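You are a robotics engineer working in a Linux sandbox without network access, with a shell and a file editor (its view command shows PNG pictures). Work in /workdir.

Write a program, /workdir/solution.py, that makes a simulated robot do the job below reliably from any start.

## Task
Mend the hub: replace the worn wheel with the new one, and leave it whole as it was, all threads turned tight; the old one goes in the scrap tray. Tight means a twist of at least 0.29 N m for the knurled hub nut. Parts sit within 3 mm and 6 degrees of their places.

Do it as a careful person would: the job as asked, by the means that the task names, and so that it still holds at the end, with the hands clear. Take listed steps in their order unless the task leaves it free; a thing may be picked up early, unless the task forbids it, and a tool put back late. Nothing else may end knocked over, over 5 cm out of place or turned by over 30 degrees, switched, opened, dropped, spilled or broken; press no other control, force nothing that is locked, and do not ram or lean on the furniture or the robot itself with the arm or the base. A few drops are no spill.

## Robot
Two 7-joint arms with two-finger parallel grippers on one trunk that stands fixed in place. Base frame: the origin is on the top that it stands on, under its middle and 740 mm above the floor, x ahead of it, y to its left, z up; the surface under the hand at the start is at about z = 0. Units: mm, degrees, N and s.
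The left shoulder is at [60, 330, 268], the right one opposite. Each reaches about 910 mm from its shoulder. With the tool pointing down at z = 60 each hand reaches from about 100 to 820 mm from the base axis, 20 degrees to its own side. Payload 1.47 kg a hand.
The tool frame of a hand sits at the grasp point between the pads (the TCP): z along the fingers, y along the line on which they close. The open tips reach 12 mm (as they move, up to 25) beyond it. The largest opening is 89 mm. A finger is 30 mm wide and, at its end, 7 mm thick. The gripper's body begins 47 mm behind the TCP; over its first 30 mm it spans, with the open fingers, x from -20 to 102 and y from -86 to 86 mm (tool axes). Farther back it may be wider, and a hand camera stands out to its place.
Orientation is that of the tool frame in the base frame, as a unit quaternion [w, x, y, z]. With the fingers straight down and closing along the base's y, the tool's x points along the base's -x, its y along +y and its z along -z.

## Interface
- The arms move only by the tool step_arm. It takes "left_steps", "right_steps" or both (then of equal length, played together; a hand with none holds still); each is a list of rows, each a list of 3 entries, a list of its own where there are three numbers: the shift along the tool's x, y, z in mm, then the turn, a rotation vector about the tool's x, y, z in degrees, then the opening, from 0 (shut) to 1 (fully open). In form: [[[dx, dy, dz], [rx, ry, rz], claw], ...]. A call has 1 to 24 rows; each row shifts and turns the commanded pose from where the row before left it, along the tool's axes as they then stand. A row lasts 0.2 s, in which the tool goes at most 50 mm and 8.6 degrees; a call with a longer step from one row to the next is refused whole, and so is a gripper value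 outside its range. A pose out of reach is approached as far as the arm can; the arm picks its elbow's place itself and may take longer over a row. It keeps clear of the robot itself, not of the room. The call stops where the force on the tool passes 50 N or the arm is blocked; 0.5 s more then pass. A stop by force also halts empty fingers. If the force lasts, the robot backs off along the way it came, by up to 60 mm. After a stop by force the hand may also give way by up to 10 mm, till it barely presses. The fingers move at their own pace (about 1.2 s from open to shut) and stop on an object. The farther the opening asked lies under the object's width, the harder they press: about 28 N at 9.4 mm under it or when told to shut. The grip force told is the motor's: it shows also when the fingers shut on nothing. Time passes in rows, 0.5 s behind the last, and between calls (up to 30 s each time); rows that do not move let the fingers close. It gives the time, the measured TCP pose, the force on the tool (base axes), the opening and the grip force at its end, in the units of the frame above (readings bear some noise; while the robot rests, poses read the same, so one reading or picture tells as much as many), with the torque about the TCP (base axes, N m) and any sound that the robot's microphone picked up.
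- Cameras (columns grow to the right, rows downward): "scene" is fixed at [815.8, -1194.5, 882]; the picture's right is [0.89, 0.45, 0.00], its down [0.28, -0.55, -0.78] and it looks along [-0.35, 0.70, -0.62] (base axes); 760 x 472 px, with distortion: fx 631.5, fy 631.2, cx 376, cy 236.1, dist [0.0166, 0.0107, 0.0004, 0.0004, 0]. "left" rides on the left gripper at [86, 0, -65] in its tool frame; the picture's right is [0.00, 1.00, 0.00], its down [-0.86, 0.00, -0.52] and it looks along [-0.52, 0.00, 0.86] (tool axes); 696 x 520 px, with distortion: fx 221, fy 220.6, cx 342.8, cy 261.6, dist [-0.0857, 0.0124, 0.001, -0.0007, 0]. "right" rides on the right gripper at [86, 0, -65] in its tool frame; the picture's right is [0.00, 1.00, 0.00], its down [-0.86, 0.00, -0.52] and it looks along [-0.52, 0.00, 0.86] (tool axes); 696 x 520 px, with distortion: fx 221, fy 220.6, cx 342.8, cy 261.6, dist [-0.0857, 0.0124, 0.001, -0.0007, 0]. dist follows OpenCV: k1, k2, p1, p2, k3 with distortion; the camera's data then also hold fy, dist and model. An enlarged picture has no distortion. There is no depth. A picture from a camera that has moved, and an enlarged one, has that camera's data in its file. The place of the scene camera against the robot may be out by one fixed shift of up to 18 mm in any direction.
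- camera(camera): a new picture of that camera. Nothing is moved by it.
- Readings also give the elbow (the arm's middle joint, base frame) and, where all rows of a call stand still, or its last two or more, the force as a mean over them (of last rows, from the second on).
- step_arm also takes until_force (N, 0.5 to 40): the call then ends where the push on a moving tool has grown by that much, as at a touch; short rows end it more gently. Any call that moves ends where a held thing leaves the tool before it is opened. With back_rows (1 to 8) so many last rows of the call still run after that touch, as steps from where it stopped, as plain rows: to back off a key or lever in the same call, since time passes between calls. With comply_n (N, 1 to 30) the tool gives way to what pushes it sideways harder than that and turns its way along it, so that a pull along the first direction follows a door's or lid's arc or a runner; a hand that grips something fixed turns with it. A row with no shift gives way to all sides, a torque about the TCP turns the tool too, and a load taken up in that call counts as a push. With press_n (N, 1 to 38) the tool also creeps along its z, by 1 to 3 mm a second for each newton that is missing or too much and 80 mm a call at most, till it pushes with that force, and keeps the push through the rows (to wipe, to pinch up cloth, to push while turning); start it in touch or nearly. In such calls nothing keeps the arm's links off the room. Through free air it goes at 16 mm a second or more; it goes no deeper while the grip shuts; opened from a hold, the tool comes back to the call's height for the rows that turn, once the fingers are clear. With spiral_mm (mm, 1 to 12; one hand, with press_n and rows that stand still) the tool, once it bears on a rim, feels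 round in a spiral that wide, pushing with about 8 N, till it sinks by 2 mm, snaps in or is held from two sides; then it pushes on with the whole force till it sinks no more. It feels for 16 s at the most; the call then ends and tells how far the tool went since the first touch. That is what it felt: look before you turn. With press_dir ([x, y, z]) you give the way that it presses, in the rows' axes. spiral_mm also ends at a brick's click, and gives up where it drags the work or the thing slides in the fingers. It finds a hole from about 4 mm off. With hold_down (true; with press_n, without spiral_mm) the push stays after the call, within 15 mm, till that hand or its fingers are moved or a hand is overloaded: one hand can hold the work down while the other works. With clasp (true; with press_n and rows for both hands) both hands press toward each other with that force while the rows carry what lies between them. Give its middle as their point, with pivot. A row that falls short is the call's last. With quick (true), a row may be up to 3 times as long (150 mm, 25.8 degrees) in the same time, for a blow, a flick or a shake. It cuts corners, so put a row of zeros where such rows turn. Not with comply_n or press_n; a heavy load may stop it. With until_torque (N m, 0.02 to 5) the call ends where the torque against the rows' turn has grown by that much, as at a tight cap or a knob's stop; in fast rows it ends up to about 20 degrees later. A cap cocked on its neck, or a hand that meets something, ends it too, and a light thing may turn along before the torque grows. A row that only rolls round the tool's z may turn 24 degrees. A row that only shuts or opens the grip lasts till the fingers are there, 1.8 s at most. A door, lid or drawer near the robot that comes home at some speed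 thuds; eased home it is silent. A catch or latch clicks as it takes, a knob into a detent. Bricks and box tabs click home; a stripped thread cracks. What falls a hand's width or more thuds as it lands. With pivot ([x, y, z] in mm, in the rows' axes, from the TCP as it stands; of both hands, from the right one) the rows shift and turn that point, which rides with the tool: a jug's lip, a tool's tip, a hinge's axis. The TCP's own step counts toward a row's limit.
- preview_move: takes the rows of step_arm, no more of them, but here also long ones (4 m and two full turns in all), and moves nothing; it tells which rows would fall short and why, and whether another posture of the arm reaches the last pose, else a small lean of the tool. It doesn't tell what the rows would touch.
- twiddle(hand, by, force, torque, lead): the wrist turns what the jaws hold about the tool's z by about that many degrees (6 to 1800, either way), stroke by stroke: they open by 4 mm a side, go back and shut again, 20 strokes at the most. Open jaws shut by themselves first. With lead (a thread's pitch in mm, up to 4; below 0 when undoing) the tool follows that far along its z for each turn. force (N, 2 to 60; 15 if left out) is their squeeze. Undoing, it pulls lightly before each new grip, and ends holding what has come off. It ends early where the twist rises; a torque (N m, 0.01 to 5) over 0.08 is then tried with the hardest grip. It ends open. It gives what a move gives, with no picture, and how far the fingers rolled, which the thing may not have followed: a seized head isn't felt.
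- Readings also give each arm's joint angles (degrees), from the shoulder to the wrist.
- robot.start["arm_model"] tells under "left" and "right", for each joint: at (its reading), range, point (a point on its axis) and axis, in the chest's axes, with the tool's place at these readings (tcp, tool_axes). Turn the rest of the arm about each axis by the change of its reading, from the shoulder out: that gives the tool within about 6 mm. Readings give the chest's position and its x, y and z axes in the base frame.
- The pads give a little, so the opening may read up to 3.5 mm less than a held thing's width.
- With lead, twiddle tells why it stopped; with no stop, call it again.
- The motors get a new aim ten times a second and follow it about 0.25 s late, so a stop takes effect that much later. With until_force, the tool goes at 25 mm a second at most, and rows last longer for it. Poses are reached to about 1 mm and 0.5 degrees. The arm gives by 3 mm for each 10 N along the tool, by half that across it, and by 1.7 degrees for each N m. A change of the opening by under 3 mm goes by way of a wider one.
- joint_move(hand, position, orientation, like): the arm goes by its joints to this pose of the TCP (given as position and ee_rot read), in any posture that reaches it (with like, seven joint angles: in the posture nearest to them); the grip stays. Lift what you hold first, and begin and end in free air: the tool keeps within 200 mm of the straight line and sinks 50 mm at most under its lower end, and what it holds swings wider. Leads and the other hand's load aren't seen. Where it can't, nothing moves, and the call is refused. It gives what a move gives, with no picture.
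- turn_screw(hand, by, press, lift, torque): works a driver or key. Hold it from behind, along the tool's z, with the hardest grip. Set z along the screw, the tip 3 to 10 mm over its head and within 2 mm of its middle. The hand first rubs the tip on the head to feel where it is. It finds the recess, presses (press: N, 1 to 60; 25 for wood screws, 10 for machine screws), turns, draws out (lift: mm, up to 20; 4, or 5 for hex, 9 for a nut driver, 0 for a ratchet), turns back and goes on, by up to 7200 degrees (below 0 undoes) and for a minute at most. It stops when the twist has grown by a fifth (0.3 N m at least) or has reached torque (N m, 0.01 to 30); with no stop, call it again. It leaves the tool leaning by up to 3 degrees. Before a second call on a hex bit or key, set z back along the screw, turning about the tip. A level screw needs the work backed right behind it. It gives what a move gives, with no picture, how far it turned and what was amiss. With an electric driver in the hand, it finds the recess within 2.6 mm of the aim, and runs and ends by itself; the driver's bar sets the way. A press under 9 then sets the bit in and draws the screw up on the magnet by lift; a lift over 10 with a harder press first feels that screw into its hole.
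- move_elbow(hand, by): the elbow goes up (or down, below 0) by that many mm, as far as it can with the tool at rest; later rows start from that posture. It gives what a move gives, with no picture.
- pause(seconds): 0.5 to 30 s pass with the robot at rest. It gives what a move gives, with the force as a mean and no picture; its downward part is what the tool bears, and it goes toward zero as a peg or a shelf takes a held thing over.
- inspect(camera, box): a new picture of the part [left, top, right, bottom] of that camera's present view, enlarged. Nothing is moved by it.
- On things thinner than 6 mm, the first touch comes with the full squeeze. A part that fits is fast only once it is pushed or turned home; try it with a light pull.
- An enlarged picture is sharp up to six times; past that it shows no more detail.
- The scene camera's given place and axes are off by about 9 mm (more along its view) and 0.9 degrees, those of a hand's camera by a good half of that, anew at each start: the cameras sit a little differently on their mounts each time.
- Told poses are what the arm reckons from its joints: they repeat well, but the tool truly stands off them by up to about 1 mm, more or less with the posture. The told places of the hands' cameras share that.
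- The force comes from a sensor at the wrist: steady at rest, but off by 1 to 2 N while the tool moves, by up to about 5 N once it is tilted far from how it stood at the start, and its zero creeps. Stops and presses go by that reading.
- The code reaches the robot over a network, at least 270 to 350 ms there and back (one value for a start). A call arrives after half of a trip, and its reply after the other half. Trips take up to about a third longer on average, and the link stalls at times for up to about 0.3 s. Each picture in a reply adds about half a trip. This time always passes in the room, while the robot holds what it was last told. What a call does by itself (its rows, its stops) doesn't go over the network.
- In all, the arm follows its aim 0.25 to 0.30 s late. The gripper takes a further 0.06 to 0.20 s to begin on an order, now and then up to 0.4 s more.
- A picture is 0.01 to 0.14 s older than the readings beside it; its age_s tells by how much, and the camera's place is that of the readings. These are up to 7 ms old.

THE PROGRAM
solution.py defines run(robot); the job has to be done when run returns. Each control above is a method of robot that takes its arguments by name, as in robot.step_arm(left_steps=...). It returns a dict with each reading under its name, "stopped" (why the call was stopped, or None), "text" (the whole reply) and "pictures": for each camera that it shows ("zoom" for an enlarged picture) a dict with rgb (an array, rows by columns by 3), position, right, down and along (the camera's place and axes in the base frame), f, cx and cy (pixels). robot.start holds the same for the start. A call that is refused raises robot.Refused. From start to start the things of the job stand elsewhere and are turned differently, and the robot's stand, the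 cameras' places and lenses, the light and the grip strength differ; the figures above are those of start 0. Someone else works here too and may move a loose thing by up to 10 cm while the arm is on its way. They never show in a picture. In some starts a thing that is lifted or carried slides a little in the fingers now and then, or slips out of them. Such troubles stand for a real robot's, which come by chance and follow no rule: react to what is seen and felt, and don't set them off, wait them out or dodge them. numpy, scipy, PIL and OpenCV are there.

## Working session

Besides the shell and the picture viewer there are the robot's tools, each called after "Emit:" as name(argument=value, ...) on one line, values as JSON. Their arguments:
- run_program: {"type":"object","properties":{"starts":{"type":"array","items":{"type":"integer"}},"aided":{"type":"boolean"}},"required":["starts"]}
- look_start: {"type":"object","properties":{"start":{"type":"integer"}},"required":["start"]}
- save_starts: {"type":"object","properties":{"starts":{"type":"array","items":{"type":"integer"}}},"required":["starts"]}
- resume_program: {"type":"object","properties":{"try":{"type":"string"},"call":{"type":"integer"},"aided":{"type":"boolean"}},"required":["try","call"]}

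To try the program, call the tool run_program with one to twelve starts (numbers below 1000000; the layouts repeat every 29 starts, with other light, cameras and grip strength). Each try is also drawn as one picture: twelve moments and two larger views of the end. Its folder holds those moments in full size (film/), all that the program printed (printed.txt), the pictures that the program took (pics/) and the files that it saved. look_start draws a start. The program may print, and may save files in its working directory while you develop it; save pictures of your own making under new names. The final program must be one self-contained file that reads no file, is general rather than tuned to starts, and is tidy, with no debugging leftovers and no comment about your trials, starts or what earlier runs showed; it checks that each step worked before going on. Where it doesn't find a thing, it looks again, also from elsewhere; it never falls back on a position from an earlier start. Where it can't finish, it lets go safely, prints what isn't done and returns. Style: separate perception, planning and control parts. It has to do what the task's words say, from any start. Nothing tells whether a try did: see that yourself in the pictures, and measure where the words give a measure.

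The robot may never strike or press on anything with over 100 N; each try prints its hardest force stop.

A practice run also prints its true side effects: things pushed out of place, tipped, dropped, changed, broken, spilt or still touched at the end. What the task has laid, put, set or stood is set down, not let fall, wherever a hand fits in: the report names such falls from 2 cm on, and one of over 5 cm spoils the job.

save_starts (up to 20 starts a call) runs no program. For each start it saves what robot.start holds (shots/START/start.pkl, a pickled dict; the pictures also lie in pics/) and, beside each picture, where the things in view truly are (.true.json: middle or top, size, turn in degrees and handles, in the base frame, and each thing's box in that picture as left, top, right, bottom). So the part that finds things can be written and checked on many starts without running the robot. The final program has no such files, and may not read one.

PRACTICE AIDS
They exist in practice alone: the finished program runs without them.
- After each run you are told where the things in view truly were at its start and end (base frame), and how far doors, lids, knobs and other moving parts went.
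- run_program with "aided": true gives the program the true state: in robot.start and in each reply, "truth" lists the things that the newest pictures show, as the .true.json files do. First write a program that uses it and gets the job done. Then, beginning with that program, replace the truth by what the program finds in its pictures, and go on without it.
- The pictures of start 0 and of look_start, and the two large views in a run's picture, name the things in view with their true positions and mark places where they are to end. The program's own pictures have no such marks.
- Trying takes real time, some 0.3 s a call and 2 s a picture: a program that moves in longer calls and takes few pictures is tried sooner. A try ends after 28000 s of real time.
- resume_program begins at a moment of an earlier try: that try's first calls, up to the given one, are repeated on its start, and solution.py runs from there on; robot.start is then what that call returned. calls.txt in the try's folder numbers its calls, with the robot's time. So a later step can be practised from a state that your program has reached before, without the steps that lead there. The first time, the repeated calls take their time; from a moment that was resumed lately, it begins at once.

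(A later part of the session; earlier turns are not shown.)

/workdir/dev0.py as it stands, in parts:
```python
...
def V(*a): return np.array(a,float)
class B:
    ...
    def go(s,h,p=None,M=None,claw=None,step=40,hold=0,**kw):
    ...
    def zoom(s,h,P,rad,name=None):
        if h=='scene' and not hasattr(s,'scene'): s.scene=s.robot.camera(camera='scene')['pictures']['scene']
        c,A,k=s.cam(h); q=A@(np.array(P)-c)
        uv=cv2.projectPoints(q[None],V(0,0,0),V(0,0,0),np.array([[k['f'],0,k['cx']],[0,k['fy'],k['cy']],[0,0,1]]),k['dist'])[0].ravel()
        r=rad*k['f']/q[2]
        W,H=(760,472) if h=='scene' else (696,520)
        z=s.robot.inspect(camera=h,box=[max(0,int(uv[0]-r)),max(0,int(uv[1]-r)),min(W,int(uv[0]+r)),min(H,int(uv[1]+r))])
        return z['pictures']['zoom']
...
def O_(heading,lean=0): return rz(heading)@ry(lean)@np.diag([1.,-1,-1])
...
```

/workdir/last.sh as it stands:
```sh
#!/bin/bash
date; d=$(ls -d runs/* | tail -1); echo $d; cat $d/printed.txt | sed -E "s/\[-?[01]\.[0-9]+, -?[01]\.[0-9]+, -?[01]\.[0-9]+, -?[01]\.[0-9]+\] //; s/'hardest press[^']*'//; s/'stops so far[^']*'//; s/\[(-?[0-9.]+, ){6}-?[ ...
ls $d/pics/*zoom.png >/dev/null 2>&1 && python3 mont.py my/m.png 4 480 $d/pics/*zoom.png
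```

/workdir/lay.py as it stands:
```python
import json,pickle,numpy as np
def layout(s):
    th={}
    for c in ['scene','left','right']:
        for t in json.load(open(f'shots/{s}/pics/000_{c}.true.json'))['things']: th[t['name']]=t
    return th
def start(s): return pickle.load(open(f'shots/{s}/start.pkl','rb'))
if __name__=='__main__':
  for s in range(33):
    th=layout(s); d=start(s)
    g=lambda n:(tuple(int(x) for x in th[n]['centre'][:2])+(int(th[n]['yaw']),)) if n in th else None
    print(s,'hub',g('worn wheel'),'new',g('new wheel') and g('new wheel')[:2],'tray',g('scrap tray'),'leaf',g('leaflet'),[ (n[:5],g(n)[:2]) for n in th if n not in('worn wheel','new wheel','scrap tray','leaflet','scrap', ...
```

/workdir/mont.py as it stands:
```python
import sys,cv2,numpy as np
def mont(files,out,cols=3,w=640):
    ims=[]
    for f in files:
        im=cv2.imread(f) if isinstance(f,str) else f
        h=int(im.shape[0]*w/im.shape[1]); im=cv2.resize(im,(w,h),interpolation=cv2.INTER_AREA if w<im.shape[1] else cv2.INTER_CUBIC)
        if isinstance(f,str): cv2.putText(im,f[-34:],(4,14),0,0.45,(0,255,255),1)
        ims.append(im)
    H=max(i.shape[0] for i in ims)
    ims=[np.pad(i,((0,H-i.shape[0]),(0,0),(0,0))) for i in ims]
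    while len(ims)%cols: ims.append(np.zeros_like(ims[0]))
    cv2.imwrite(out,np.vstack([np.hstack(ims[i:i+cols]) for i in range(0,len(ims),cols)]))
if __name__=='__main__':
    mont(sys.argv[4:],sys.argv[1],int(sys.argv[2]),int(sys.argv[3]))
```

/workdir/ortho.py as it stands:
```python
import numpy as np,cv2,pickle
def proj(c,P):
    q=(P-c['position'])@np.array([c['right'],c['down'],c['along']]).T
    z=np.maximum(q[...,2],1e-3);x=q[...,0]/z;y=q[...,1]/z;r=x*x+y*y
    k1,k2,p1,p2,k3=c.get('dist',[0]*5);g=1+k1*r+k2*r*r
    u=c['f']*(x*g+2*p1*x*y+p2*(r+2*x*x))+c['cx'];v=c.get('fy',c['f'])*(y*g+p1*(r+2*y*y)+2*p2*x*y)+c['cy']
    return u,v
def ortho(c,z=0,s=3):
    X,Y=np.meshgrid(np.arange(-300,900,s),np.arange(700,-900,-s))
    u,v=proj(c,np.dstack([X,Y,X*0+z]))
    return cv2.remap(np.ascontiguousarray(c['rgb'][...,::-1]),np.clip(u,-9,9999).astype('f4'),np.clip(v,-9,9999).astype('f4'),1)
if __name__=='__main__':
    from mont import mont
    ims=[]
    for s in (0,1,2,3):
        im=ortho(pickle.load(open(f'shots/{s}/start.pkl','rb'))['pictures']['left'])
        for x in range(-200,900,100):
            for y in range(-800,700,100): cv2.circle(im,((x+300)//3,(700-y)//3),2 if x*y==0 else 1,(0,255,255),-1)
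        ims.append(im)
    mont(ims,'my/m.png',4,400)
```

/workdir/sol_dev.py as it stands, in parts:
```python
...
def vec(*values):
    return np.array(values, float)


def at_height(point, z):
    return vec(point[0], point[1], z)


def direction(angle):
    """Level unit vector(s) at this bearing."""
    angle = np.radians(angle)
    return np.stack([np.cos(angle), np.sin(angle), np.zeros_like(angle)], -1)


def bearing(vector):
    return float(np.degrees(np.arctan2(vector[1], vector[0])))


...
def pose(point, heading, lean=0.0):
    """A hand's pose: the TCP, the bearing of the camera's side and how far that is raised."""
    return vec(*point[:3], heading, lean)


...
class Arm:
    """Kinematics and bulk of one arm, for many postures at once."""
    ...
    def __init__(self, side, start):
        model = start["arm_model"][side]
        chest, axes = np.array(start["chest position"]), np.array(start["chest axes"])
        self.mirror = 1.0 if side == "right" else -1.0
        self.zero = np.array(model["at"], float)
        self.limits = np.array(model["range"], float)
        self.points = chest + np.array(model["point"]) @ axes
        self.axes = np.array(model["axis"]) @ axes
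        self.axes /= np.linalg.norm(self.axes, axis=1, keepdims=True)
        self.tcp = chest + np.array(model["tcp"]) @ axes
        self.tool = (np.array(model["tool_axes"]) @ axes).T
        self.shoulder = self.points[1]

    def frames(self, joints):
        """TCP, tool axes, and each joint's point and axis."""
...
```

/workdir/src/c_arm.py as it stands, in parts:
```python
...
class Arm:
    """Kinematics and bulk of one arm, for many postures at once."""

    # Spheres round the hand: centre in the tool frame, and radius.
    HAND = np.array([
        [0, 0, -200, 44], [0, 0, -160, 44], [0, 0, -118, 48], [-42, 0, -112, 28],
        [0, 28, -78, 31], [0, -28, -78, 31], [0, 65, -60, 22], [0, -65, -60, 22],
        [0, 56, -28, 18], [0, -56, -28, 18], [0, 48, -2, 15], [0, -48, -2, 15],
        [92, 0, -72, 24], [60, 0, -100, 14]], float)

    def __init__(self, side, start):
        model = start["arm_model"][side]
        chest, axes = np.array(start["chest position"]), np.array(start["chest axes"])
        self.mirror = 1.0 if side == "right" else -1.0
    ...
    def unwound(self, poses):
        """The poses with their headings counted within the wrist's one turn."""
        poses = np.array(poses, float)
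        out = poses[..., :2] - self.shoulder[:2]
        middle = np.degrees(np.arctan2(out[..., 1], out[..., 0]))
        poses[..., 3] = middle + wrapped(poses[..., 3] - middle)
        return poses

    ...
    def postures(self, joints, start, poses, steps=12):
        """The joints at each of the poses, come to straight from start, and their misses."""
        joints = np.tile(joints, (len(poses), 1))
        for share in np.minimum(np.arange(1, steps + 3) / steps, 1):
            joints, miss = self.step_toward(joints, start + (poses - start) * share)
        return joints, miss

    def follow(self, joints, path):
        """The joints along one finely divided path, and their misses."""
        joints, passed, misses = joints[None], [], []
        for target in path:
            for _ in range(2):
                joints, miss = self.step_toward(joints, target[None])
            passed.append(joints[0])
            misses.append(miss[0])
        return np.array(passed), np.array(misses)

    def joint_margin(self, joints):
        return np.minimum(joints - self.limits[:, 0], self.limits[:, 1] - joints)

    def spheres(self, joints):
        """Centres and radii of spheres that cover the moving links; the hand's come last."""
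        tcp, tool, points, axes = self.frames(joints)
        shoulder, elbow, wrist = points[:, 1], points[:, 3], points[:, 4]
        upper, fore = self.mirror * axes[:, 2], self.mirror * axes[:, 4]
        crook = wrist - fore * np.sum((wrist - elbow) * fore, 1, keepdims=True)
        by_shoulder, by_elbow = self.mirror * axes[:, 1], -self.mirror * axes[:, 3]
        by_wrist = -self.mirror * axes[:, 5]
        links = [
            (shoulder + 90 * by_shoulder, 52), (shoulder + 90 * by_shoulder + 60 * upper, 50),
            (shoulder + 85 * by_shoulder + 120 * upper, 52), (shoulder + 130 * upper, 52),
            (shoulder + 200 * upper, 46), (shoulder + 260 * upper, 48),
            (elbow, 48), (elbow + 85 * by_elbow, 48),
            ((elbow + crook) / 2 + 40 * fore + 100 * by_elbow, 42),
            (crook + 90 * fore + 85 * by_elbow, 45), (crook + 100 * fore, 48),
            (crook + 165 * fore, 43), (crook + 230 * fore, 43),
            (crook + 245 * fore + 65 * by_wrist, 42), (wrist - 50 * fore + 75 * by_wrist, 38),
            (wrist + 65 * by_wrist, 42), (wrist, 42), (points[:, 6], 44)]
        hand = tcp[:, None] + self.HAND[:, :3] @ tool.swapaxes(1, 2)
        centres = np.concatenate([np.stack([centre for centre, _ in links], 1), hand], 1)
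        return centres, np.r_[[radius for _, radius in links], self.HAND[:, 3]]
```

View /workdir/my/m.png

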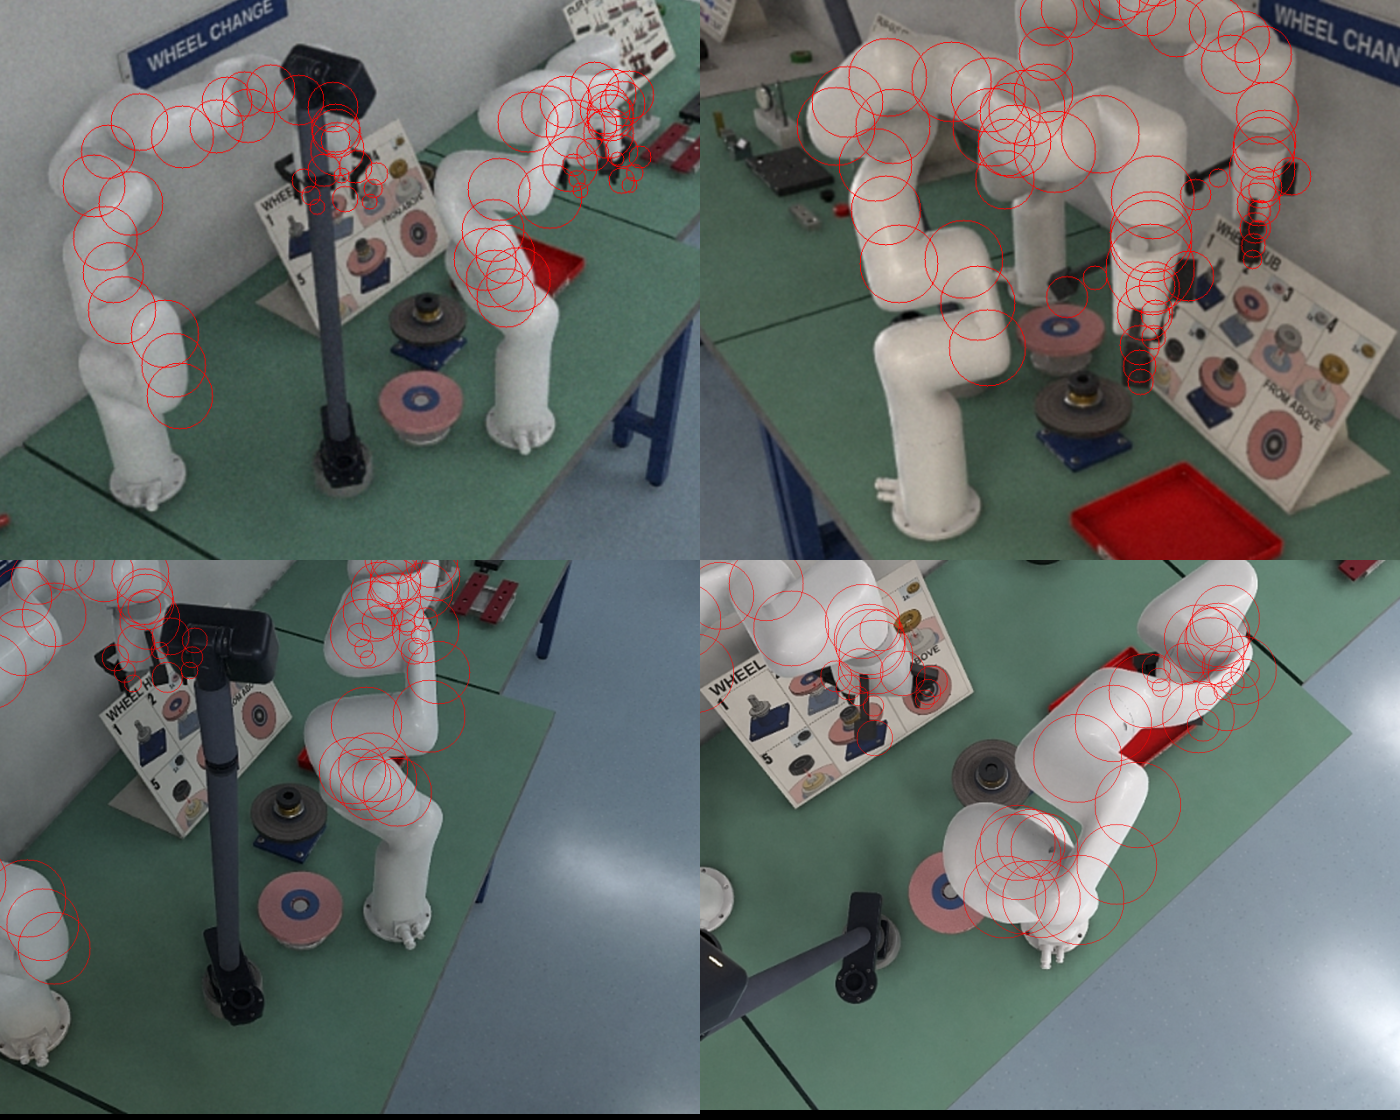

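```bash
cd /workdir && cat > ov3.py <<'E'
from sol_dev import *
from lay import *
from ortho import proj
from mont import mont
ims=[];cands=[]
for s in range(40):
    st=start(s); c=st['pictures']['scene']
    for h in('left','right'):
        a=Arm(h,st); t,R,P,A=[x[0] for x in a.frames(a.zero[None])]
        u,v=proj(c,P[5]); d=P[5]-c['position']; dd=np.linalg.norm(d); r=170*c['f']/(d@c['along'])
        if r<u<760-r and r*.6<v<472-r: cands.append((abs(d@A[5])/dd,s,h,u,v,r))
cands.sort()
for _,s,h,u,v,r in [c for c in cands if c[2]=='left'][:3]+[c for c in cands if c[2]=='right'][:3]:
    st=start(s); c=st['pictures']['scene']; k=3; im=cv2.resize(c['rgb'][...,::-1],None,fx=k,fy=k,interpolation=cv2.INTER_CUBIC)
    a=Arm(h,st); t,R,P,A=[x[0] for x in a.frames(a.zero[None])]
    px=lambda p:tuple(int(k*x) for x in proj(c,p))
    for p,q in zip([P[1],P[3],P[5],P[6]],[P[3],P[5],P[6],t]): cv2.line(im,px(p),px(q),(0,0,255),2)
    cv2.line(im,px(P[5]),px(P[5]-a.mirror*A[5]*100),(255,0,0),2)
    im=im[int(max(0,k*(v-r*1.5))):int(k*(v+r*1.5)),int(max(0,k*(u-r*1.5))):int(k*(u+r*1.5))].copy(); cv2.putText(im,f'{s} {h}',(5,25),0,1,(0,255,255),2); ims.append(im)
mont(ims,'my/m.png',3,450)
E
python3 ov3.py
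```

```text
(no output)
```

View /workdir/my/m.png

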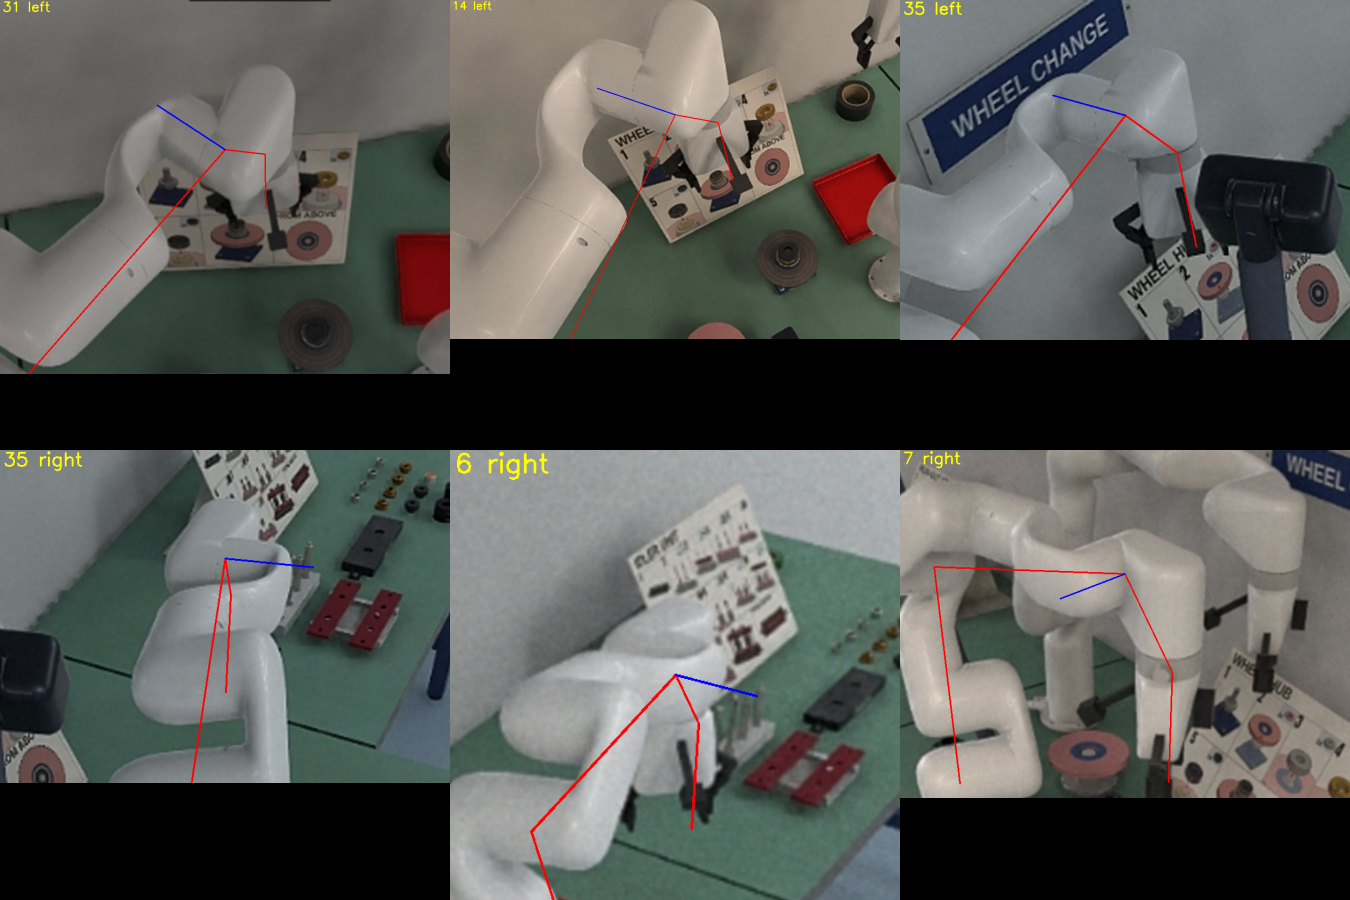

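```bash
cd /workdir && python3 - <<'E'
s=open('src/c_arm.py').read()
s=s.replace("(wrist + 65 * by_wrist, 42), (wrist, 42), (points[:, 6], 44)]","(wrist + 65 * by_wrist, 42), (wrist, 42), (points[:, 6] - 90 * tool[..., 2], 45)]")
s=s.replace("[0, 0, -200, 44], [0, 0, -160, 44], [0, 0, -118, 48]","[0, 0, -200, 44], [0, 0, -155, 44], [0, 0, -118, 48]")
open('src/c_arm.py','w').write(s)
E
cat > t_plan0.py <<'E'
from sol_dev import *
from lay import *
import time,sys
class Room:
    def __init__(s,th,st):
        hub=np.array(th['worn wheel']['centre']); n=direction(th['worn wheel']['yaw']+90.)
        s.wall=(n,n@hub+445)
        s.leaf=(at_height(th['leaflet']['centre'],0),th['leaflet']['yaw']+90.)
        s.posts={'hub':(hub,58,66),'spindle':(hub,12,113),'rest':(np.array(th['new wheel']['centre']),52,65),'mast':(vec(0,0,0),50,60),'pole':(vec(0,0,0),28,1000),'b1':(vec(35,0,0),25,122),'b2':(vec(65,0,0),25,122),'b3':(vec(-50,0,0),35,1000),'b4':(vec(-85,0,0),35,122),
         'lb':(vec(60,330,0),55,310),'rb':(vec(60,-330,0),55,310)}
    def clearance(s,C,r,why=False):
        g={'wall':s.wall[1]-C@s.wall[0]}
        d=C-s.leaf[0]; b=d@direction(s.leaf[1]); a=np.abs(d@direction(s.leaf[1]+90))
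        slope=(C[...,2]*193-(b+96.5)*265)/np.hypot(193,265)
        g['leaf']=np.hypot(np.maximum(a-210,0),np.maximum(np.maximum.reduce([slope,b-96.5,C[...,2]-265]),0))
        for n,(c,rad,top) in s.posts.items():
            g[n]=np.hypot(np.maximum(np.hypot(C[...,0]-c[0],C[...,1]-c[1])-rad,0),np.maximum(C[...,2]-top,0))
        if why:
            k=min(g,key=lambda k:(g[k]-r).min()); return k,int((g[k]-r).min(0).argmin())
        return (np.minimum.reduce(list(g.values()))-r).min(-1)
def table(arms,q0,p0,room,stations):
    psi=np.arange(-180,180,5.); out=[];S={}
    for h,flip in(('left',0),('right',180)):
        P=arms[h].unwound([pose(c+r*direction(a+flip),a+flip) for c,r in stations for a in psi])
        q,m=arms[h].postures(q0[h],p0[h],P,8); C,r=arms[h].spheres(q); S[h]=C
        jm=arms[h].joint_margin(q)
        out+=[room.clearance(C,r),(jm*[2,2,2,15,2,2,2]).min(1),50-20*m]
    gap=(np.linalg.norm(S['left'][:,6:,None]-S['right'][:,None,:],axis=-1)-r[6:,None]-r).min((1,2))
    out.append(gap+10)
    return np.array(out).reshape(7,len(stations),-1),S,r
def best(T):
    M=np.minimum(T.min(0),25);K=len(M);res=[]
    for d in range(-24,25):
        idx=np.round(d*np.clip((np.arange(K)-1)/(K-3),0,1)).astype(int)
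        c=np.min([np.roll(M[k],-idx[k]) for k in range(K)],0); i=c.argmax(); res.append((c[i]-abs(d)*.2,c[i],i,d,idx))
    _,c,i,d,idx=max(res,key=lambda x:x[0]); W=T[:,np.arange(K),(i+idx)%72]; w,k=np.unravel_index(W.argmin(),W.shape)
    return round(c),-180+5*i,5*d,['Lroom','Ljoint','Lmiss','Rroom','Rjoint','Rmiss','arms'][w],k,k*72+(i+idx[k])%72
for s in range(29):
    st=start(s);th=layout(s);room=Room(th,st);arms={h:Arm(h,st) for h in('left','right')}
    q0={h:arms[h].zero for h in arms};p0={h:arms[h].unwound(pose(st[h+'_position'],180)) for h in arms}
    a=at_height(th['new wheel']['centre'],66);b=at_height(th['worn wheel']['centre'],76)
    t=time.time();res=[]
    for bow in(0,60):
        stations=[(a,81)]+[(at_height(a+(b-a)*u,135)+vec(bow*4*u*(1-u),0,0),70) for u in np.linspace(0,1,8)]+[(b,81)]
        T,S,r=table(arms,q0,p0,room,stations); x=best(T)
        res.append(' '.join(map(str,x[:5]))+(str(room.clearance(S['left' if x[3][0]=='L' else 'right'][x[5]][None],r,True)) if 'room' in x[3] else ''))
    print(s,a[:2],b[:2],res,round(time.time()-t,1))
E
cat src/a_base.py src/c_arm.py > sol_dev.py; python3 t_plan0.py
```

```text
0 [151. -47.] [ 308. -202.] ["-17 90 0 Lroom 9('lb', 0)", "-17 90 0 Lroom 9('lb', 0)"] 0.5
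1 [161.  49.] [ 308. -131.] ["-17 105 0 Lroom 9('lb', 0)", "-17 105 0 Lroom 9('lb', 0)"] 0.4
2 [125. 133.] [ 225. -110.] ["-17 25 -70 Rroom 3('rb', 0)", "-17 35 0 Lroom 4('lb', 0)"] 0.4
3 [155. 100.] [ 275. -160.] ["-17 60 0 Lroom 7('lb', 0)", "-17 75 0 Lroom 6('lb', 0)"] 0.5
4 [  91. -142.] [ 308. -202.] ["-17 -25 0 Lroom 8('lb', 0)", "-17 -25 0 Lroom 7('lb', 0)"] 0.4
5 [180. -54.] [ 308. -202.] ["-17 -45 0 Lroom 1('lb', 0)", "-17 -45 0 Lroom 1('lb', 0)"] 0.5
6 [  94. -153.] [ 308. -202.] ["-17 -165 0 Lroom 0('lb', 0)", "-17 -165 0 Lroom 0('lb', 0)"] 0.3
7 [150.  96.] [ 237. -131.] ["-17 45 0 Rroom 9('rb', 0)", "-17 45 0 Rroom 9('rb', 0)"] 0.3
8 [215.  60.] [ 308. -131.] ["-17 -180 0 Lroom 0('lb', 0)", "-17 -180 0 Lroom 0('lb', 0)"] 0.4
9 [170. -55.] [ 343. -166.] ["-17 60 0 Rroom 3('rb', 0)", "-17 65 0 Rroom 2('rb', 0)"] 0.4
10 [190.  16.] [ 308. -202.] ["-17 170 0 Lroom 5('lb', 0)", "-17 170 0 Lroom 4('lb', 0)"] 0.5
11 [213.   8.] [ 308. -202.] ["-17 115 0 Lroom 9('lb', 0)", "-17 115 0 Lroom 9('lb', 0)"] 0.5
12 [ 82. 137.] [ 237. -131.] ["-25 10 -55 Rroom 2('pole', 16)", "-18 10 0 Rroom 1('pole', 12)"] 0.4
13 [172.  55.] [ 308. -202.] ["-17 120 0 Rroom 9('rb', 0)", "-17 125 0 Rroom 0('rb', 0)"] 0.4
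14 [109. 149.] [ 225. -110.] ["-17 20 -60 Lroom 1('lb', 0)", "-17 20 0 Lroom 3('lb', 0)"] 0.4
15 [182. -49.] [ 308. -202.] ["-17 -155 0 Lroom 1('lb', 0)", "-17 -45 0 Lroom 1('lb', 0)"] 0.3
16 [ 122. -108.] [ 343. -166.] ["-17 -10 0 Lroom 1('lb', 0)", "-17 -10 0 Lroom 1('lb', 0)"] 0.3
17 [218.  32.] [ 343. -166.] ["-17 -35 0 Lroom 1('lb', 0)", "-17 -35 0 Lroom 1('lb', 0)"] 0.3
18 [ 90. 113.] [272. -96.] ["-17 170 0 Lroom 0('lb', 0)", "-17 -165 0 Lroom 0('lb', 0)"] 0.3
19 [178.  62.] [ 308. -202.] ["-17 0 0 Rroom 9('rb', 0)", "-17 0 0 Rroom 9('rb', 0)"] 0.3
20 [131. -76.] [ 308. -202.] ["-17 15 0 Lroom 1('lb', 0)", "-17 15 0 Lroom 1('lb', 0)"] 0.3
21 [  93. -143.] [ 308. -202.] ["-18 160 0 Lroom 0('pole', 12)", "-18 160 0 Lroom 0('pole', 12)"] 0.3
22 [174. 134.] [ 275. -160.] ["-31 50 0 Rroom 0('pole', 12)", "-31 50 0 Rroom 0('pole', 12)"] 0.3
23 [ 94. 104.] [ 308. -131.] ["-17 170 0 Rroom 0('rb', 0)", "-17 170 0 Rroom 0('rb', 0)"] 0.5
24 [127. 121.] [ 237. -131.] ["-17 -15 0 Lroom 4('lb', 0)", "-17 10 0 Lroom 5('lb', 0)"] 0.5
25 [105. 158.] [ 225. -110.] ['-17 10 -35 Rmiss 0', "-17 15 0 Lroom 2('lb', 0)"] 0.4
26 [228. 210.] [ 225. -110.] ["-17 50 0 Rroom 0('rb', 0)", "-17 50 0 Rroom 0('rb', 0)"] 0.4
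27 [101. 167.] [ 225. -110.] ["-17 0 -20 Rroom 6('pole', 30)", "-17 0 0 Lroom 2('lb', 0)"] 0.4
28 [ 121. -100.] [ 308. -202.] ['-34 105 -45 Rjoint 2', '-33 105 -65 Rjoint 0'] 0.4
```

```bash
cd /workdir && python3 - <<'E'
s=open('src/c_arm.py').read()
s=s.replace('''    def follow(self''','''    def upright(self, point):
        """A pose at this point, and its joints, with the whole arm in one upright plane."""
        out = bearing(point - self.shoulder)
        joints = vec(self.mirror * out, 0, 0, 120, 0, 60, 0)
        target = pose(point, out)
        start = pose(self.frames(joints[None])[0][0], out)
        return self.postures(joints, start, target[None])[0][0], target

    def follow(self''')
open('src/c_arm.py','w').write(s)
s=open('t_plan0.py').read()
s=s.replace("        if why:","        for n in('lb','rb'): g[n][...,:6]=999\n        if why:")
s=s.replace("        stations=[(a,81)]","        for h in arms: q0[h],p0[h]=arms[h].upright((a+b)/2)\n        stations=[(a,81)]")
open('t_plan0.py','w').write(s)
E
cat src/a_base.py src/c_arm.py > sol_dev.py; python3 -c "
from sol_dev import *
from lay import *
st=start(0)
for h in('left','right'):
    a=Arm(h,st); print(a.upright(vec(308,-202,129))[0].round(1))
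"; python3 t_plan0.py
```

```text
[65.  27.8 -0.  96.   0.  56.1  0. ]
[ 27.3 -30.5   0.  162.4   0.   48.1  -0. ]
0 [151. -47.] [ 308. -202.] ['10 50 0 arms 4', '10 50 0 arms 3'] 0.5
1 [161.  49.] [ 308. -131.] ['10 105 0 arms 4', '10 105 0 arms 3'] 0.5
2 [125. 133.] [ 225. -110.] ['7 -175 -105 Ljoint 0', '7 -175 0 Ljoint 0'] 0.4
3 [155. 100.] [ 275. -160.] ["8 -15 -10 Rroom 3('b2', 29)", '10 165 0 arms 8'] 0.3
4 [  91. -142.] [ 308. -202.] ['-4 -5 0 arms 1', '-4 -5 0 arms 1'] 0.4
5 [180. -54.] [ 308. -202.] ['10 50 0 arms 4', '10 90 0 arms 2'] 0.4
6 [  94. -153.] [ 308. -202.] ['-15 -15 0 arms 1', '-15 -15 0 arms 1'] 0.4
7 [150.  96.] [ 237. -131.] ["1 55 20 Rroom 0('b2', 22)", "8 -15 0 Rroom 0('pole', 12)"] 0.4
8 [215.  60.] [ 308. -131.] ['10 105 0 arms 4', '10 95 0 arms 3'] 0.3
9 [170. -55.] [ 343. -166.] ['10 50 0 arms 5', '10 65 0 arms 2'] 0.4
10 [190.  16.] [ 308. -202.] ['10 100 0 arms 4', '10 95 0 arms 3'] 0.4
11 [213.   8.] [ 308. -202.] ['10 105 0 arms 4', '10 95 0 arms 3'] 0.5
12 [ 82. 137.] [ 237. -131.] ['-17 -165 -60 arms 1', '-17 -165 -10 arms 1'] 0.5
13 [172.  55.] [ 308. -202.] ['10 105 0 arms 4', '10 95 0 arms 3'] 0.6
14 [109. 149.] [ 225. -110.] ['-10 -165 -50 arms 1', '-10 -165 0 arms 1'] 0.4
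15 [182. -49.] [ 308. -202.] ['10 50 0 arms 4', '10 90 0 arms 2'] 0.4
16 [ 122. -108.] [ 343. -166.] ['10 10 0 arms 8', "10 10 20 Lroom 4('spindle', 28)"] 0.4
17 [218.  32.] [ 343. -166.] ['10 105 0 arms 4', '10 100 0 arms 3'] 0.4
18 [ 90. 113.] [272. -96.] ["9 170 -90 Rroom 6('spindle', 29)", '10 170 0 arms 8'] 0.4
19 [178.  62.] [ 308. -202.] ['10 105 0 arms 4', '10 95 0 arms 3'] 0.4
20 [131. -76.] [ 308. -202.] ['10 35 0 arms 6', '10 35 0 arms 4'] 0.4
21 [  93. -143.] [ 308. -202.] ['-6 -5 0 Rjoint 0', '-6 -5 0 Rjoint 0'] 0.3
22 [174. 134.] [ 275. -160.] ['10 -10 0 arms 8', '10 25 0 arms 5'] 0.4
23 [ 94. 104.] [ 308. -131.] ["8 165 -95 Lroom 2('pole', 25)", '10 165 -20 arms 8'] 0.4
24 [127. 121.] [ 237. -131.] ["-7 -20 0 Rroom 0('pole', 12)", "-6 -170 0 Lroom 1('wall', 7)"] 0.5
25 [105. 158.] [ 225. -110.] ["-14 -20 0 Rroom 1('pole', 12)", "-14 -20 0 Rroom 1('pole', 12)"] 0.4
26 [228. 210.] [ 225. -110.] ['10 30 0 arms 2', '10 30 0 arms 2'] 0.4
27 [101. 167.] [ 225. -110.] ["-14 -20 0 Rroom 0('pole', 11)", "-14 -20 0 Rroom 0('pole', 11)"] 0.5
28 [ 121. -100.] [ 308. -202.] ['10 15 5 arms 7', '10 15 0 arms 8'] 0.5
```

```bash
cd /workdir && cat dev0.py - > solution.py <<'E'
import re
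def run(robot):
    b=B(robot); h='left'
    def probe(p1,p2,hd,via=None):
        M=O_(hd); p1=V(*p1); p2=V(*p2); save=b.cmd[h]
        top=V(p1[0],p1[1],max(p1[2],260))
        rows=b.rows(h,top,M,1,n=2); b.cmd[h]=(top,M)
        rows+=b.rows(h,p1,M,1,n=1); b.cmd[h]=(p1,M)
        rows+=b.rows(h,p2,M,1,n=21); b.cmd[h]=save
        t=robot.preview_move(left_steps=rows)['text']
        m=re.search(r'\(row (\d+): ([^;]*); short by ([\d.]+)',t)
        if m:
            k=int(m[1])-3; L=np.linalg.norm(p2-p1); print(hd,p1,p2,'stop',k,(p1+(p2-p1)*(k/21-float(m[3])/L)).round(),m[2][-22:])
        else: print(hd,p1,p2,t[:40])
    b.go(h,(260,-20,380),O_(-90)); robot.camera(camera=h)
    b.go(h,(260,-20,380),O_(0)); robot.camera(camera=h); b.zoom(h,(0,0,100),150)
    b.go(h,(260,-20,380),O_(-60))
    for hd in (0,-90,-170):
        for z in (30,60,100,140,200,300,400):
            probe((230,0,z),(-85,0,z),hd)
    for x in (100,60,30):
        probe((x,48,260),(x,48,20),0)
    b.go(h,(120,-150,250),O_(-80)); b.zoom(h,(0,0,80),130)
E
```

```text
(no output)
```

Emit:
run_program(starts=[2], aided=true)

```text
start 2: the program crashed; ended at 20 s after 31 calls; force stops 0; side effects: none; picture: runs/011_start2/film.png
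truly, at the start (base frame, mm): new wheel middle [125.0, 133.0, 63.0], turned -83.0 degrees; outer flange middle [225.0, -110.0, 86.0], turned -90.0 degrees; keyed collar middle [225.0, -110.0, 98.0], turned -90.0 degrees; knurled hub nut middle [225.0, -110.0, 113.0], turned -90.0 degrees; worn wheel middle [225.0, -110.0, 73.0], turned -90.0 degrees; scrap top [294.0, -438.0, 4.0], turned -104.0 degrees; leaflet middle [520.0, -37.0, 133.0], turned -101.0 degrees; duct tape middle [580.0, -560.0, 24.0], turned -90.0 degrees; scrap tray middle [294.0, -438.0, 13.0], turned -104.0 degrees
truly, at the end (base frame, mm): new wheel middle [125.0, 133.0, 63.0], turned -83.0 degrees; outer flange middle [225.0, -110.0, 86.0], turned -90.0 degrees; keyed collar middle [225.0, -110.0, 98.0], turned -90.0 degrees; knurled hub nut middle [225.0, -110.0, 113.0], turned -90.0 degrees; worn wheel middle [225.0, -110.0, 73.0], turned -90.0 degrees; scrap top [294.0, -438.0, 4.0], turned -104.0 degrees; wheel rest middle [125.0, 133.0, 33.0], turned -83.0 degrees; duct tape middle [580.0, -560.0, 24.0], turned -90.0 degrees; scrap tray middle [294.0, -438.0, 13.0], turned -104.0 degrees; leaflet middle [520.0, -37.0, 133.0], turned -101.0 degrees
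s body
0 [230.   0. 400.] [-85.   0. 400.] stop 18 [-24.   0. 400.]  meet the robot's body
-90 [230.   0.  30.] [-85.   0.  30.] stop 8 [118.   0.  30.]  meet the robot's body
-90 [230.   0.  60.] [-85.   0.  60.] stop 9 [105.   0.  60.]  meet the robot's body
-90 [230.   0. 100.] [-85.   0. 100.] stop 10 [ 88.   0. 100.]  meet the robot's body
-90 [230.   0. 140.] [-85.   0. 140.] stop 11 [ 78.   0. 140.]  meet the robot's body
-90 [230.   0. 200.] [-85.   0. 200.] stop 12 [ 63.   0. 200.]  meet the robot's body
-90 [230.   0. 300.] [-85.   0. 300.] stop 14 [ 37.   0. 300.]  meet the robot's body
-90 [230.   0. 400.] [-85.   0. 400.] stop 15 [ 11.   0. 400.]  meet the robot's body
-170 [230.   0.  30.] [-85.   0.  30.] stop 8 [123.   0.  30.]  meet the robot's body
-170 [230.   0.  60.] [-85.   0.  60.] stop 8 [116.   0.  60.]  meet the robot's body
-170 [230.   0. 100.] [-85.   0. 100.] stop 9 [105.   0. 100.]  meet the robot's body
-170 [230.   0. 140.] [-85.   0. 140.] stop 10 [ 94.   0. 140.]  meet the robot's body
-170 [230.   0. 200.] [-85.   0. 200.] stop 11 [ 79.   0. 200.]  meet the robot's body
-170 [230.   0. 300.] [-85.   0. 300.] stop 13 [ 53.   0. 300.]  meet the robot's body
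-170 [230.   0. 400.] [-85.   0. 400.] stop 14 [ 28.   0. 400.]  meet the robot's body
0 [100.  48. 260.] [100.  48.  20.] every row is in reach
0 [ 60.  48. 260.] [60. 48. 20.] stop 18 [60. 48. 63.]  meet the robot's body
0 [ 30.  48. 260.] [30. 48. 20.] stop 12 [ 30.  48. 129.]  meet the robot's body
go [ 120. -150.  250.] 20.2 left [145.5, -126.9, 272.8] [-0.002, 0.785, -0.62, -0.001] F [-0.2, -0.2, 0.1] T [0.03, -0.02, 0.0] w 88.8 0.0 [49.7, -2.5, 29.1, 112.0, 1.2, 70.5, 1.9]  ['left hand out of reach, approached as far as the arm can: row 5 (row 5: the arm would meet the other arm; short by 4.0 mm and 0.0 degrees)', 'head pan, tilt: [-16.4, 67.3]']
Traceback (most recent call last):
  File "solution.py", line 102, in run
    b.go(h,(120,-150,250),O_(-80)); b.zoom(h,(0,0,80),130)
    ~~~~^^^^^^^^^^^^^^^^^^^^^^^^^^
  File "solution.py", line 35, in go
    s.show(h,'go %s'%p.round(1))
    ~~~~~~^^^^^^^^^^^^^^^^^^^^^^
  File "solution.py", line 17, in show
    assert 'out of reach' not in r['text']
           ^^^^^^^^^^^^^^^^^^^^^^^^^^^^^^^
AssertionError
```

```bash
cd /workdir && ./last.sh 130; d=$(ls -d runs/* | tail -1); python3 mont.py my/m.png 4 450 $(ls $d/pics/*.png | grep -v 000_)
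```

```text
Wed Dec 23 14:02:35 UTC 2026
runs/011_start2
go [260. -20. 380.] 3.1 left [259.5, -20.1, 379.0] F [0.0, -0.1, -0.1] T [0.02, 0.01, -0.01] w 88.8 0.0   ['head pan, tilt: [-16.4
go [260. -20. 380.] 7.0 left [260.4, -20.2, 379.8] F [-0.2, -0.3, -0.1] T [0.04, -0.02, -0.01] w 88.8 0.1   ['head pan, tilt: [-16
go [260. -20. 380.] 10.4 left [260.7, -20.5, 379.0] F [0.1, -0.1, 0.0] T [0.02, 0.04, -0.01] w 88.8 0.0   ['head pan, tilt: [-16.4
0 [230.   0.  30.] [-85.   0.  30.] stop 11 [72.  0. 30.]  meet the robot's body
0 [230.   0.  60.] [-85.   0.  60.] stop 12 [64.  0. 60.]  meet the robot's body
0 [230.   0. 100.] [-85.   0. 100.] stop 12 [ 54.   0. 100.]  meet the robot's body
0 [230.   0. 140.] [-85.   0. 140.] stop 13 [ 43.   0. 140.]  meet the robot's body
0 [230.   0. 200.] [-85.   0. 200.] stop 14 [ 27.   0. 200.]  meet the robot's body
0 [230.   0. 300.] [-85.   0. 300.] stop 16 [  1.   0. 300.]  meet the robot's body
0 [230.   0. 400.] [-85.   0. 400.] stop 18 [-24.   0. 400.]  meet the robot's body
-90 [230.   0.  30.] [-85.   0.  30.] stop 8 [118.   0.  30.]  meet the robot's body
-90 [230.   0.  60.] [-85.   0.  60.] stop 9 [105.   0.  60.]  meet the robot's body
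-90 [230.   0. 100.] [-85.   0. 100.] stop 10 [ 88.   0. 100.]  meet the robot's body
-90 [230.   0. 140.] [-85.   0. 140.] stop 11 [ 78.   0. 140.]  meet the robot's body
-90 [230.   0. 200.] [-85.   0. 200.] stop 12 [ 63.   0. 200.]  meet the robot's body
-90 [230.   0. 300.] [-85.   0. 300.] stop 14 [ 37.   0. 300.]  meet the robot's body
-90 [230.   0. 400.] [-85.   0. 400.] stop 15 [ 11.   0. 400.]  meet the robot's body
-170 [230.   0.  30.] [-85.   0.  30.] stop 8 [123.   0.  30.]  meet the robot's body
-170 [230.   0.  60.] [-85.   0.  60.] stop 8 [116.   0.  60.]  meet the robot's body
-170 [230.   0. 100.] [-85.   0. 100.] stop 9 [105.   0. 100.]  meet the robot's body
-170 [230.   0. 140.] [-85.   0. 140.] stop 10 [ 94.   0. 140.]  meet the robot's body
-170 [230.   0. 200.] [-85.   0. 200.] stop 11 [ 79.   0. 200.]  meet the robot's body
-170 [230.   0. 300.] [-85.   0. 300.] stop 13 [ 53.   0. 300.]  meet the robot's body
-170 [230.   0. 400.] [-85.   0. 400.] stop 14 [ 28.   0. 400.]  meet the robot's body
0 [100.  48. 260.] [100.  48.  20.] every row is in reach
0 [ 60.  48. 260.] [60. 48. 20.] stop 18 [60. 48. 63.]  meet the robot's body
0 [ 30.  48. 260.] [30. 48. 20.] stop 12 [ 30.  48. 129.]  meet the robot's body
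go [ 120. -150.  250.] 20.2 left [145.5, -126.9, 272.8] F [-0.2, -0.2, 0.1] T [0.03, -0.02, 0.0] w 88.8 0.0   ['left hand out of r
Traceback (most recent call last):
  File "solution.py", line 102, in run
    b.go(h,(120,-150,250),O_(-80)); b.zoom(h,(0,0,80),130)
    ~~~~^^^^^^^^^^^^^^^^^^^^^^^^^^
  File "solution.py", line 35, in go
    s.show(h,'go %s'%p.round(1))
    ~~~~~~^^^^^^^^^^^^^^^^^^^^^^
  File "solution.py", line 17, in show
    assert 'out of reach' not in r['text']
           ^^^^^^^^^^^^^^^^^^^^^^^^^^^^^^^
AssertionError
```

View /workdir/my/m.png

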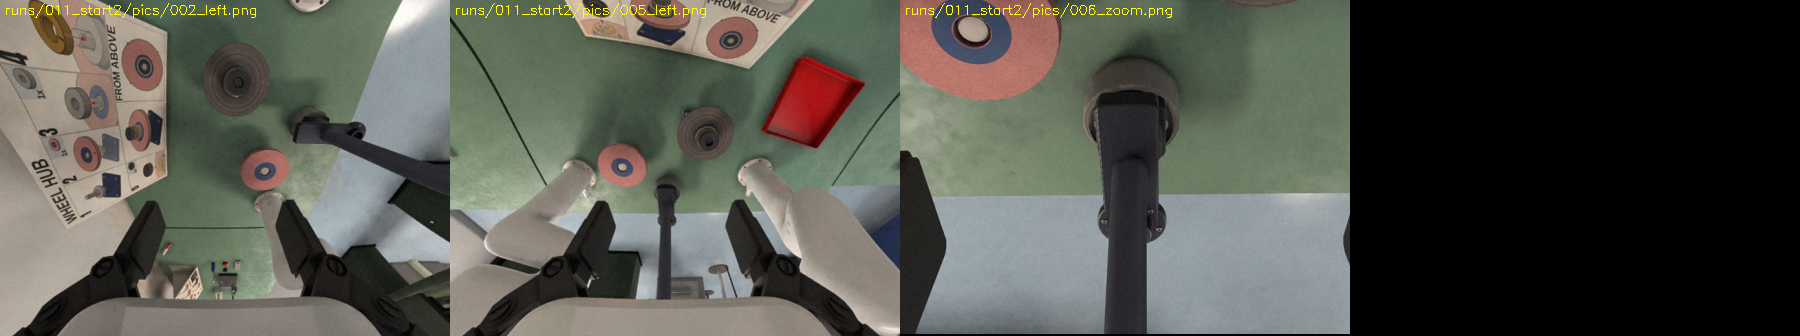

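```bash
cd /workdir && python3 - <<'E'
s=open('src/c_arm.py').read()
s=s.replace("[-42, 0, -112, 28]","[-36, 0, -110, 26]")
open('src/c_arm.py','w').write(s)
s=open('t_plan0.py').read()
i=s.index(",'pole':");j=s.index(",\n         'lb'")
s=s[:i]+s[j:]
s=s.replace("(vec(0,0,0),50,60)","(vec(0,0,0),48,48)")
s=s.replace("        for n in('lb','rb')","        g['pole']=np.hypot((C[...,0]-18+.257*C[...,2])*.97,C[...,1])-24\n        for n in('lb','rb')")
s=s.replace("for s in range(29):","for s in (2,3,4,6,7,12,14,18,21,23,24,25,27):")
s=s.replace("gap=(np.linalg.norm(S['left'][:,6:,None]-S['right'][:,None,:],axis=-1)-r[6:,None]-r).min((1,2))","S['G']=np.linalg.norm(S['left'][:,:,None]-S['right'][:,None,:],axis=-1)-r[:,None]-r; gap=S['G'].min((1,2))").replace("gap+10","gap")
s=s.replace("if 'room' in x[3] else ''","if 'room' in x[3] else str(tuple(map(int,np.unravel_index(S['G'][x[5]].argmin(),(32,32)))))")
open('t_plan0.py','w').write(s)
E
cat src/a_base.py src/c_arm.py > sol_dev.py; python3 t_plan0.py
```

```text
2 [125. 133.] [ 225. -110.] ["11 0 -15 Rroom 4('pole', 30)", '16 15 0 arms 1(21, 21)'] 0.6
3 [155. 100.] [ 275. -160.] ['16 0 0 arms 8(21, 21)', '16 10 0 arms 7(21, 21)'] 0.5
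4 [  91. -142.] [ 308. -202.] ['16 170 -25 arms 1(21, 21)', '16 170 -25 arms 1(21, 21)'] 0.5
6 [  94. -153.] [ 308. -202.] ['12 175 -25 Rjoint 0(15, 17)', '12 175 -35 Rjoint 0(15, 17)'] 0.5
7 [150.  96.] [ 237. -131.] ['16 50 -35 arms 7(21, 21)', '16 0 0 arms 8(21, 21)'] 0.5
12 [ 82. 137.] [ 237. -131.] ['1 0 -25 arms 6(17, 15)', '16 5 0 arms 1(21, 21)'] 0.5
14 [109. 149.] [ 225. -110.] ["9 0 -15 Rroom 5('pole', 30)", '16 5 0 arms 1(21, 21)'] 0.4
18 [ 90. 113.] [272. -96.] ['13 170 -35 arms 1(15, 17)', '13 170 0 arms 1(15, 17)'] 0.4
21 [  93. -143.] [ 308. -202.] ['16 170 -25 arms 1(21, 21)', '16 170 -25 arms 1(21, 21)'] 0.5
23 [ 94. 104.] [ 308. -131.] ['16 165 -25 arms 8(21, 21)', '16 165 0 arms 8(21, 21)'] 0.3
24 [127. 121.] [ 237. -131.] ['11 0 -20 arms 8(16, 17)', '16 15 0 arms 1(21, 21)'] 0.3
25 [105. 158.] [ 225. -110.] ["10 0 -15 Rroom 5('pole', 30)", '15 5 0 Ljoint 0(17, 15)'] 0.3
27 [101. 167.] [ 225. -110.] ['4 0 -15 Ljoint 0(0, 18)', '4 0 0 Ljoint 0(0, 18)'] 0.3
```

```bash
cd /workdir && cat > t_col.py <<'E'
from lay import *
import cv2
from mont import mont
ims=[];rows=[]
for s in range(40):
    st=start(s)
    for h in('left','right'):
        im=st['pictures'][h]['rgb'].astype('f4'); w=np.median(im[445:510,240:450].reshape(-1,3),0)
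        b=cv2.GaussianBlur(im,(0,0),1.2)*w.mean()/w
        g=(b[...,1]-np.maximum(b[...,0],b[...,2]))/(b.mean(-1)+10)
        g2=(b[...,1]-(b[...,0]+b[...,2])/2)/(b.mean(-1)+10)
        m=g>0.04
        rows.append((np.percentile(g[m],20),s,h,w,np.median(g[m]),np.median(b[m],0).round(),im,g))
rows.sort(key=lambda r:r[0])
for r in rows[:6]+rows[-2:]:
    print(r[:6]); ims+=[r[6][...,::-1].astype('u1'),cv2.applyColorMap(np.clip((r[7]+.1)*700,0,255).astype('u1'),cv2.COLORMAP_JET)]
mont(ims,'my/m.png',4,420)
E
python3 t_col.py
```

```text
(np.float32(0.0594372), 39, 'left', array([97., 94., 91.], dtype=float32), np.float32(0.08796861), array([54., 72., 65.], dtype=float32))
(np.float32(0.06631777), 30, 'left', array([124., 126., 124.], dtype=float32), np.float32(0.094511956), array([ 87., 110.,  99.], dtype=float32))
(np.float32(0.06888191), 15, 'left', array([125., 124., 123.], dtype=float32), np.float32(0.087129764), array([68., 90., 81.], dtype=float32))
(np.float32(0.06930169), 33, 'left', array([138., 140., 136.], dtype=float32), np.float32(0.09475107), array([100., 126., 114.], dtype=float32))
(np.float32(0.07005921), 37, 'left', array([94., 96., 92.], dtype=float32), np.float32(0.09479022), array([62., 79., 72.], dtype=float32))
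(np.float32(0.07019137), 8, 'left', array([112., 116., 108.], dtype=float32), np.float32(0.10004114), array([72., 90., 81.], dtype=float32))
(np.float32(0.14017966), 24, 'right', array([126., 127., 136.], dtype=float32), np.float32(0.14769635), array([ 78., 102.,  87.], dtype=float32))
(np.float32(0.14690562), 36, 'right', array([ 98., 105., 109.], dtype=float32), np.float32(0.15428993), array([73., 94., 79.], dtype=float32))
```

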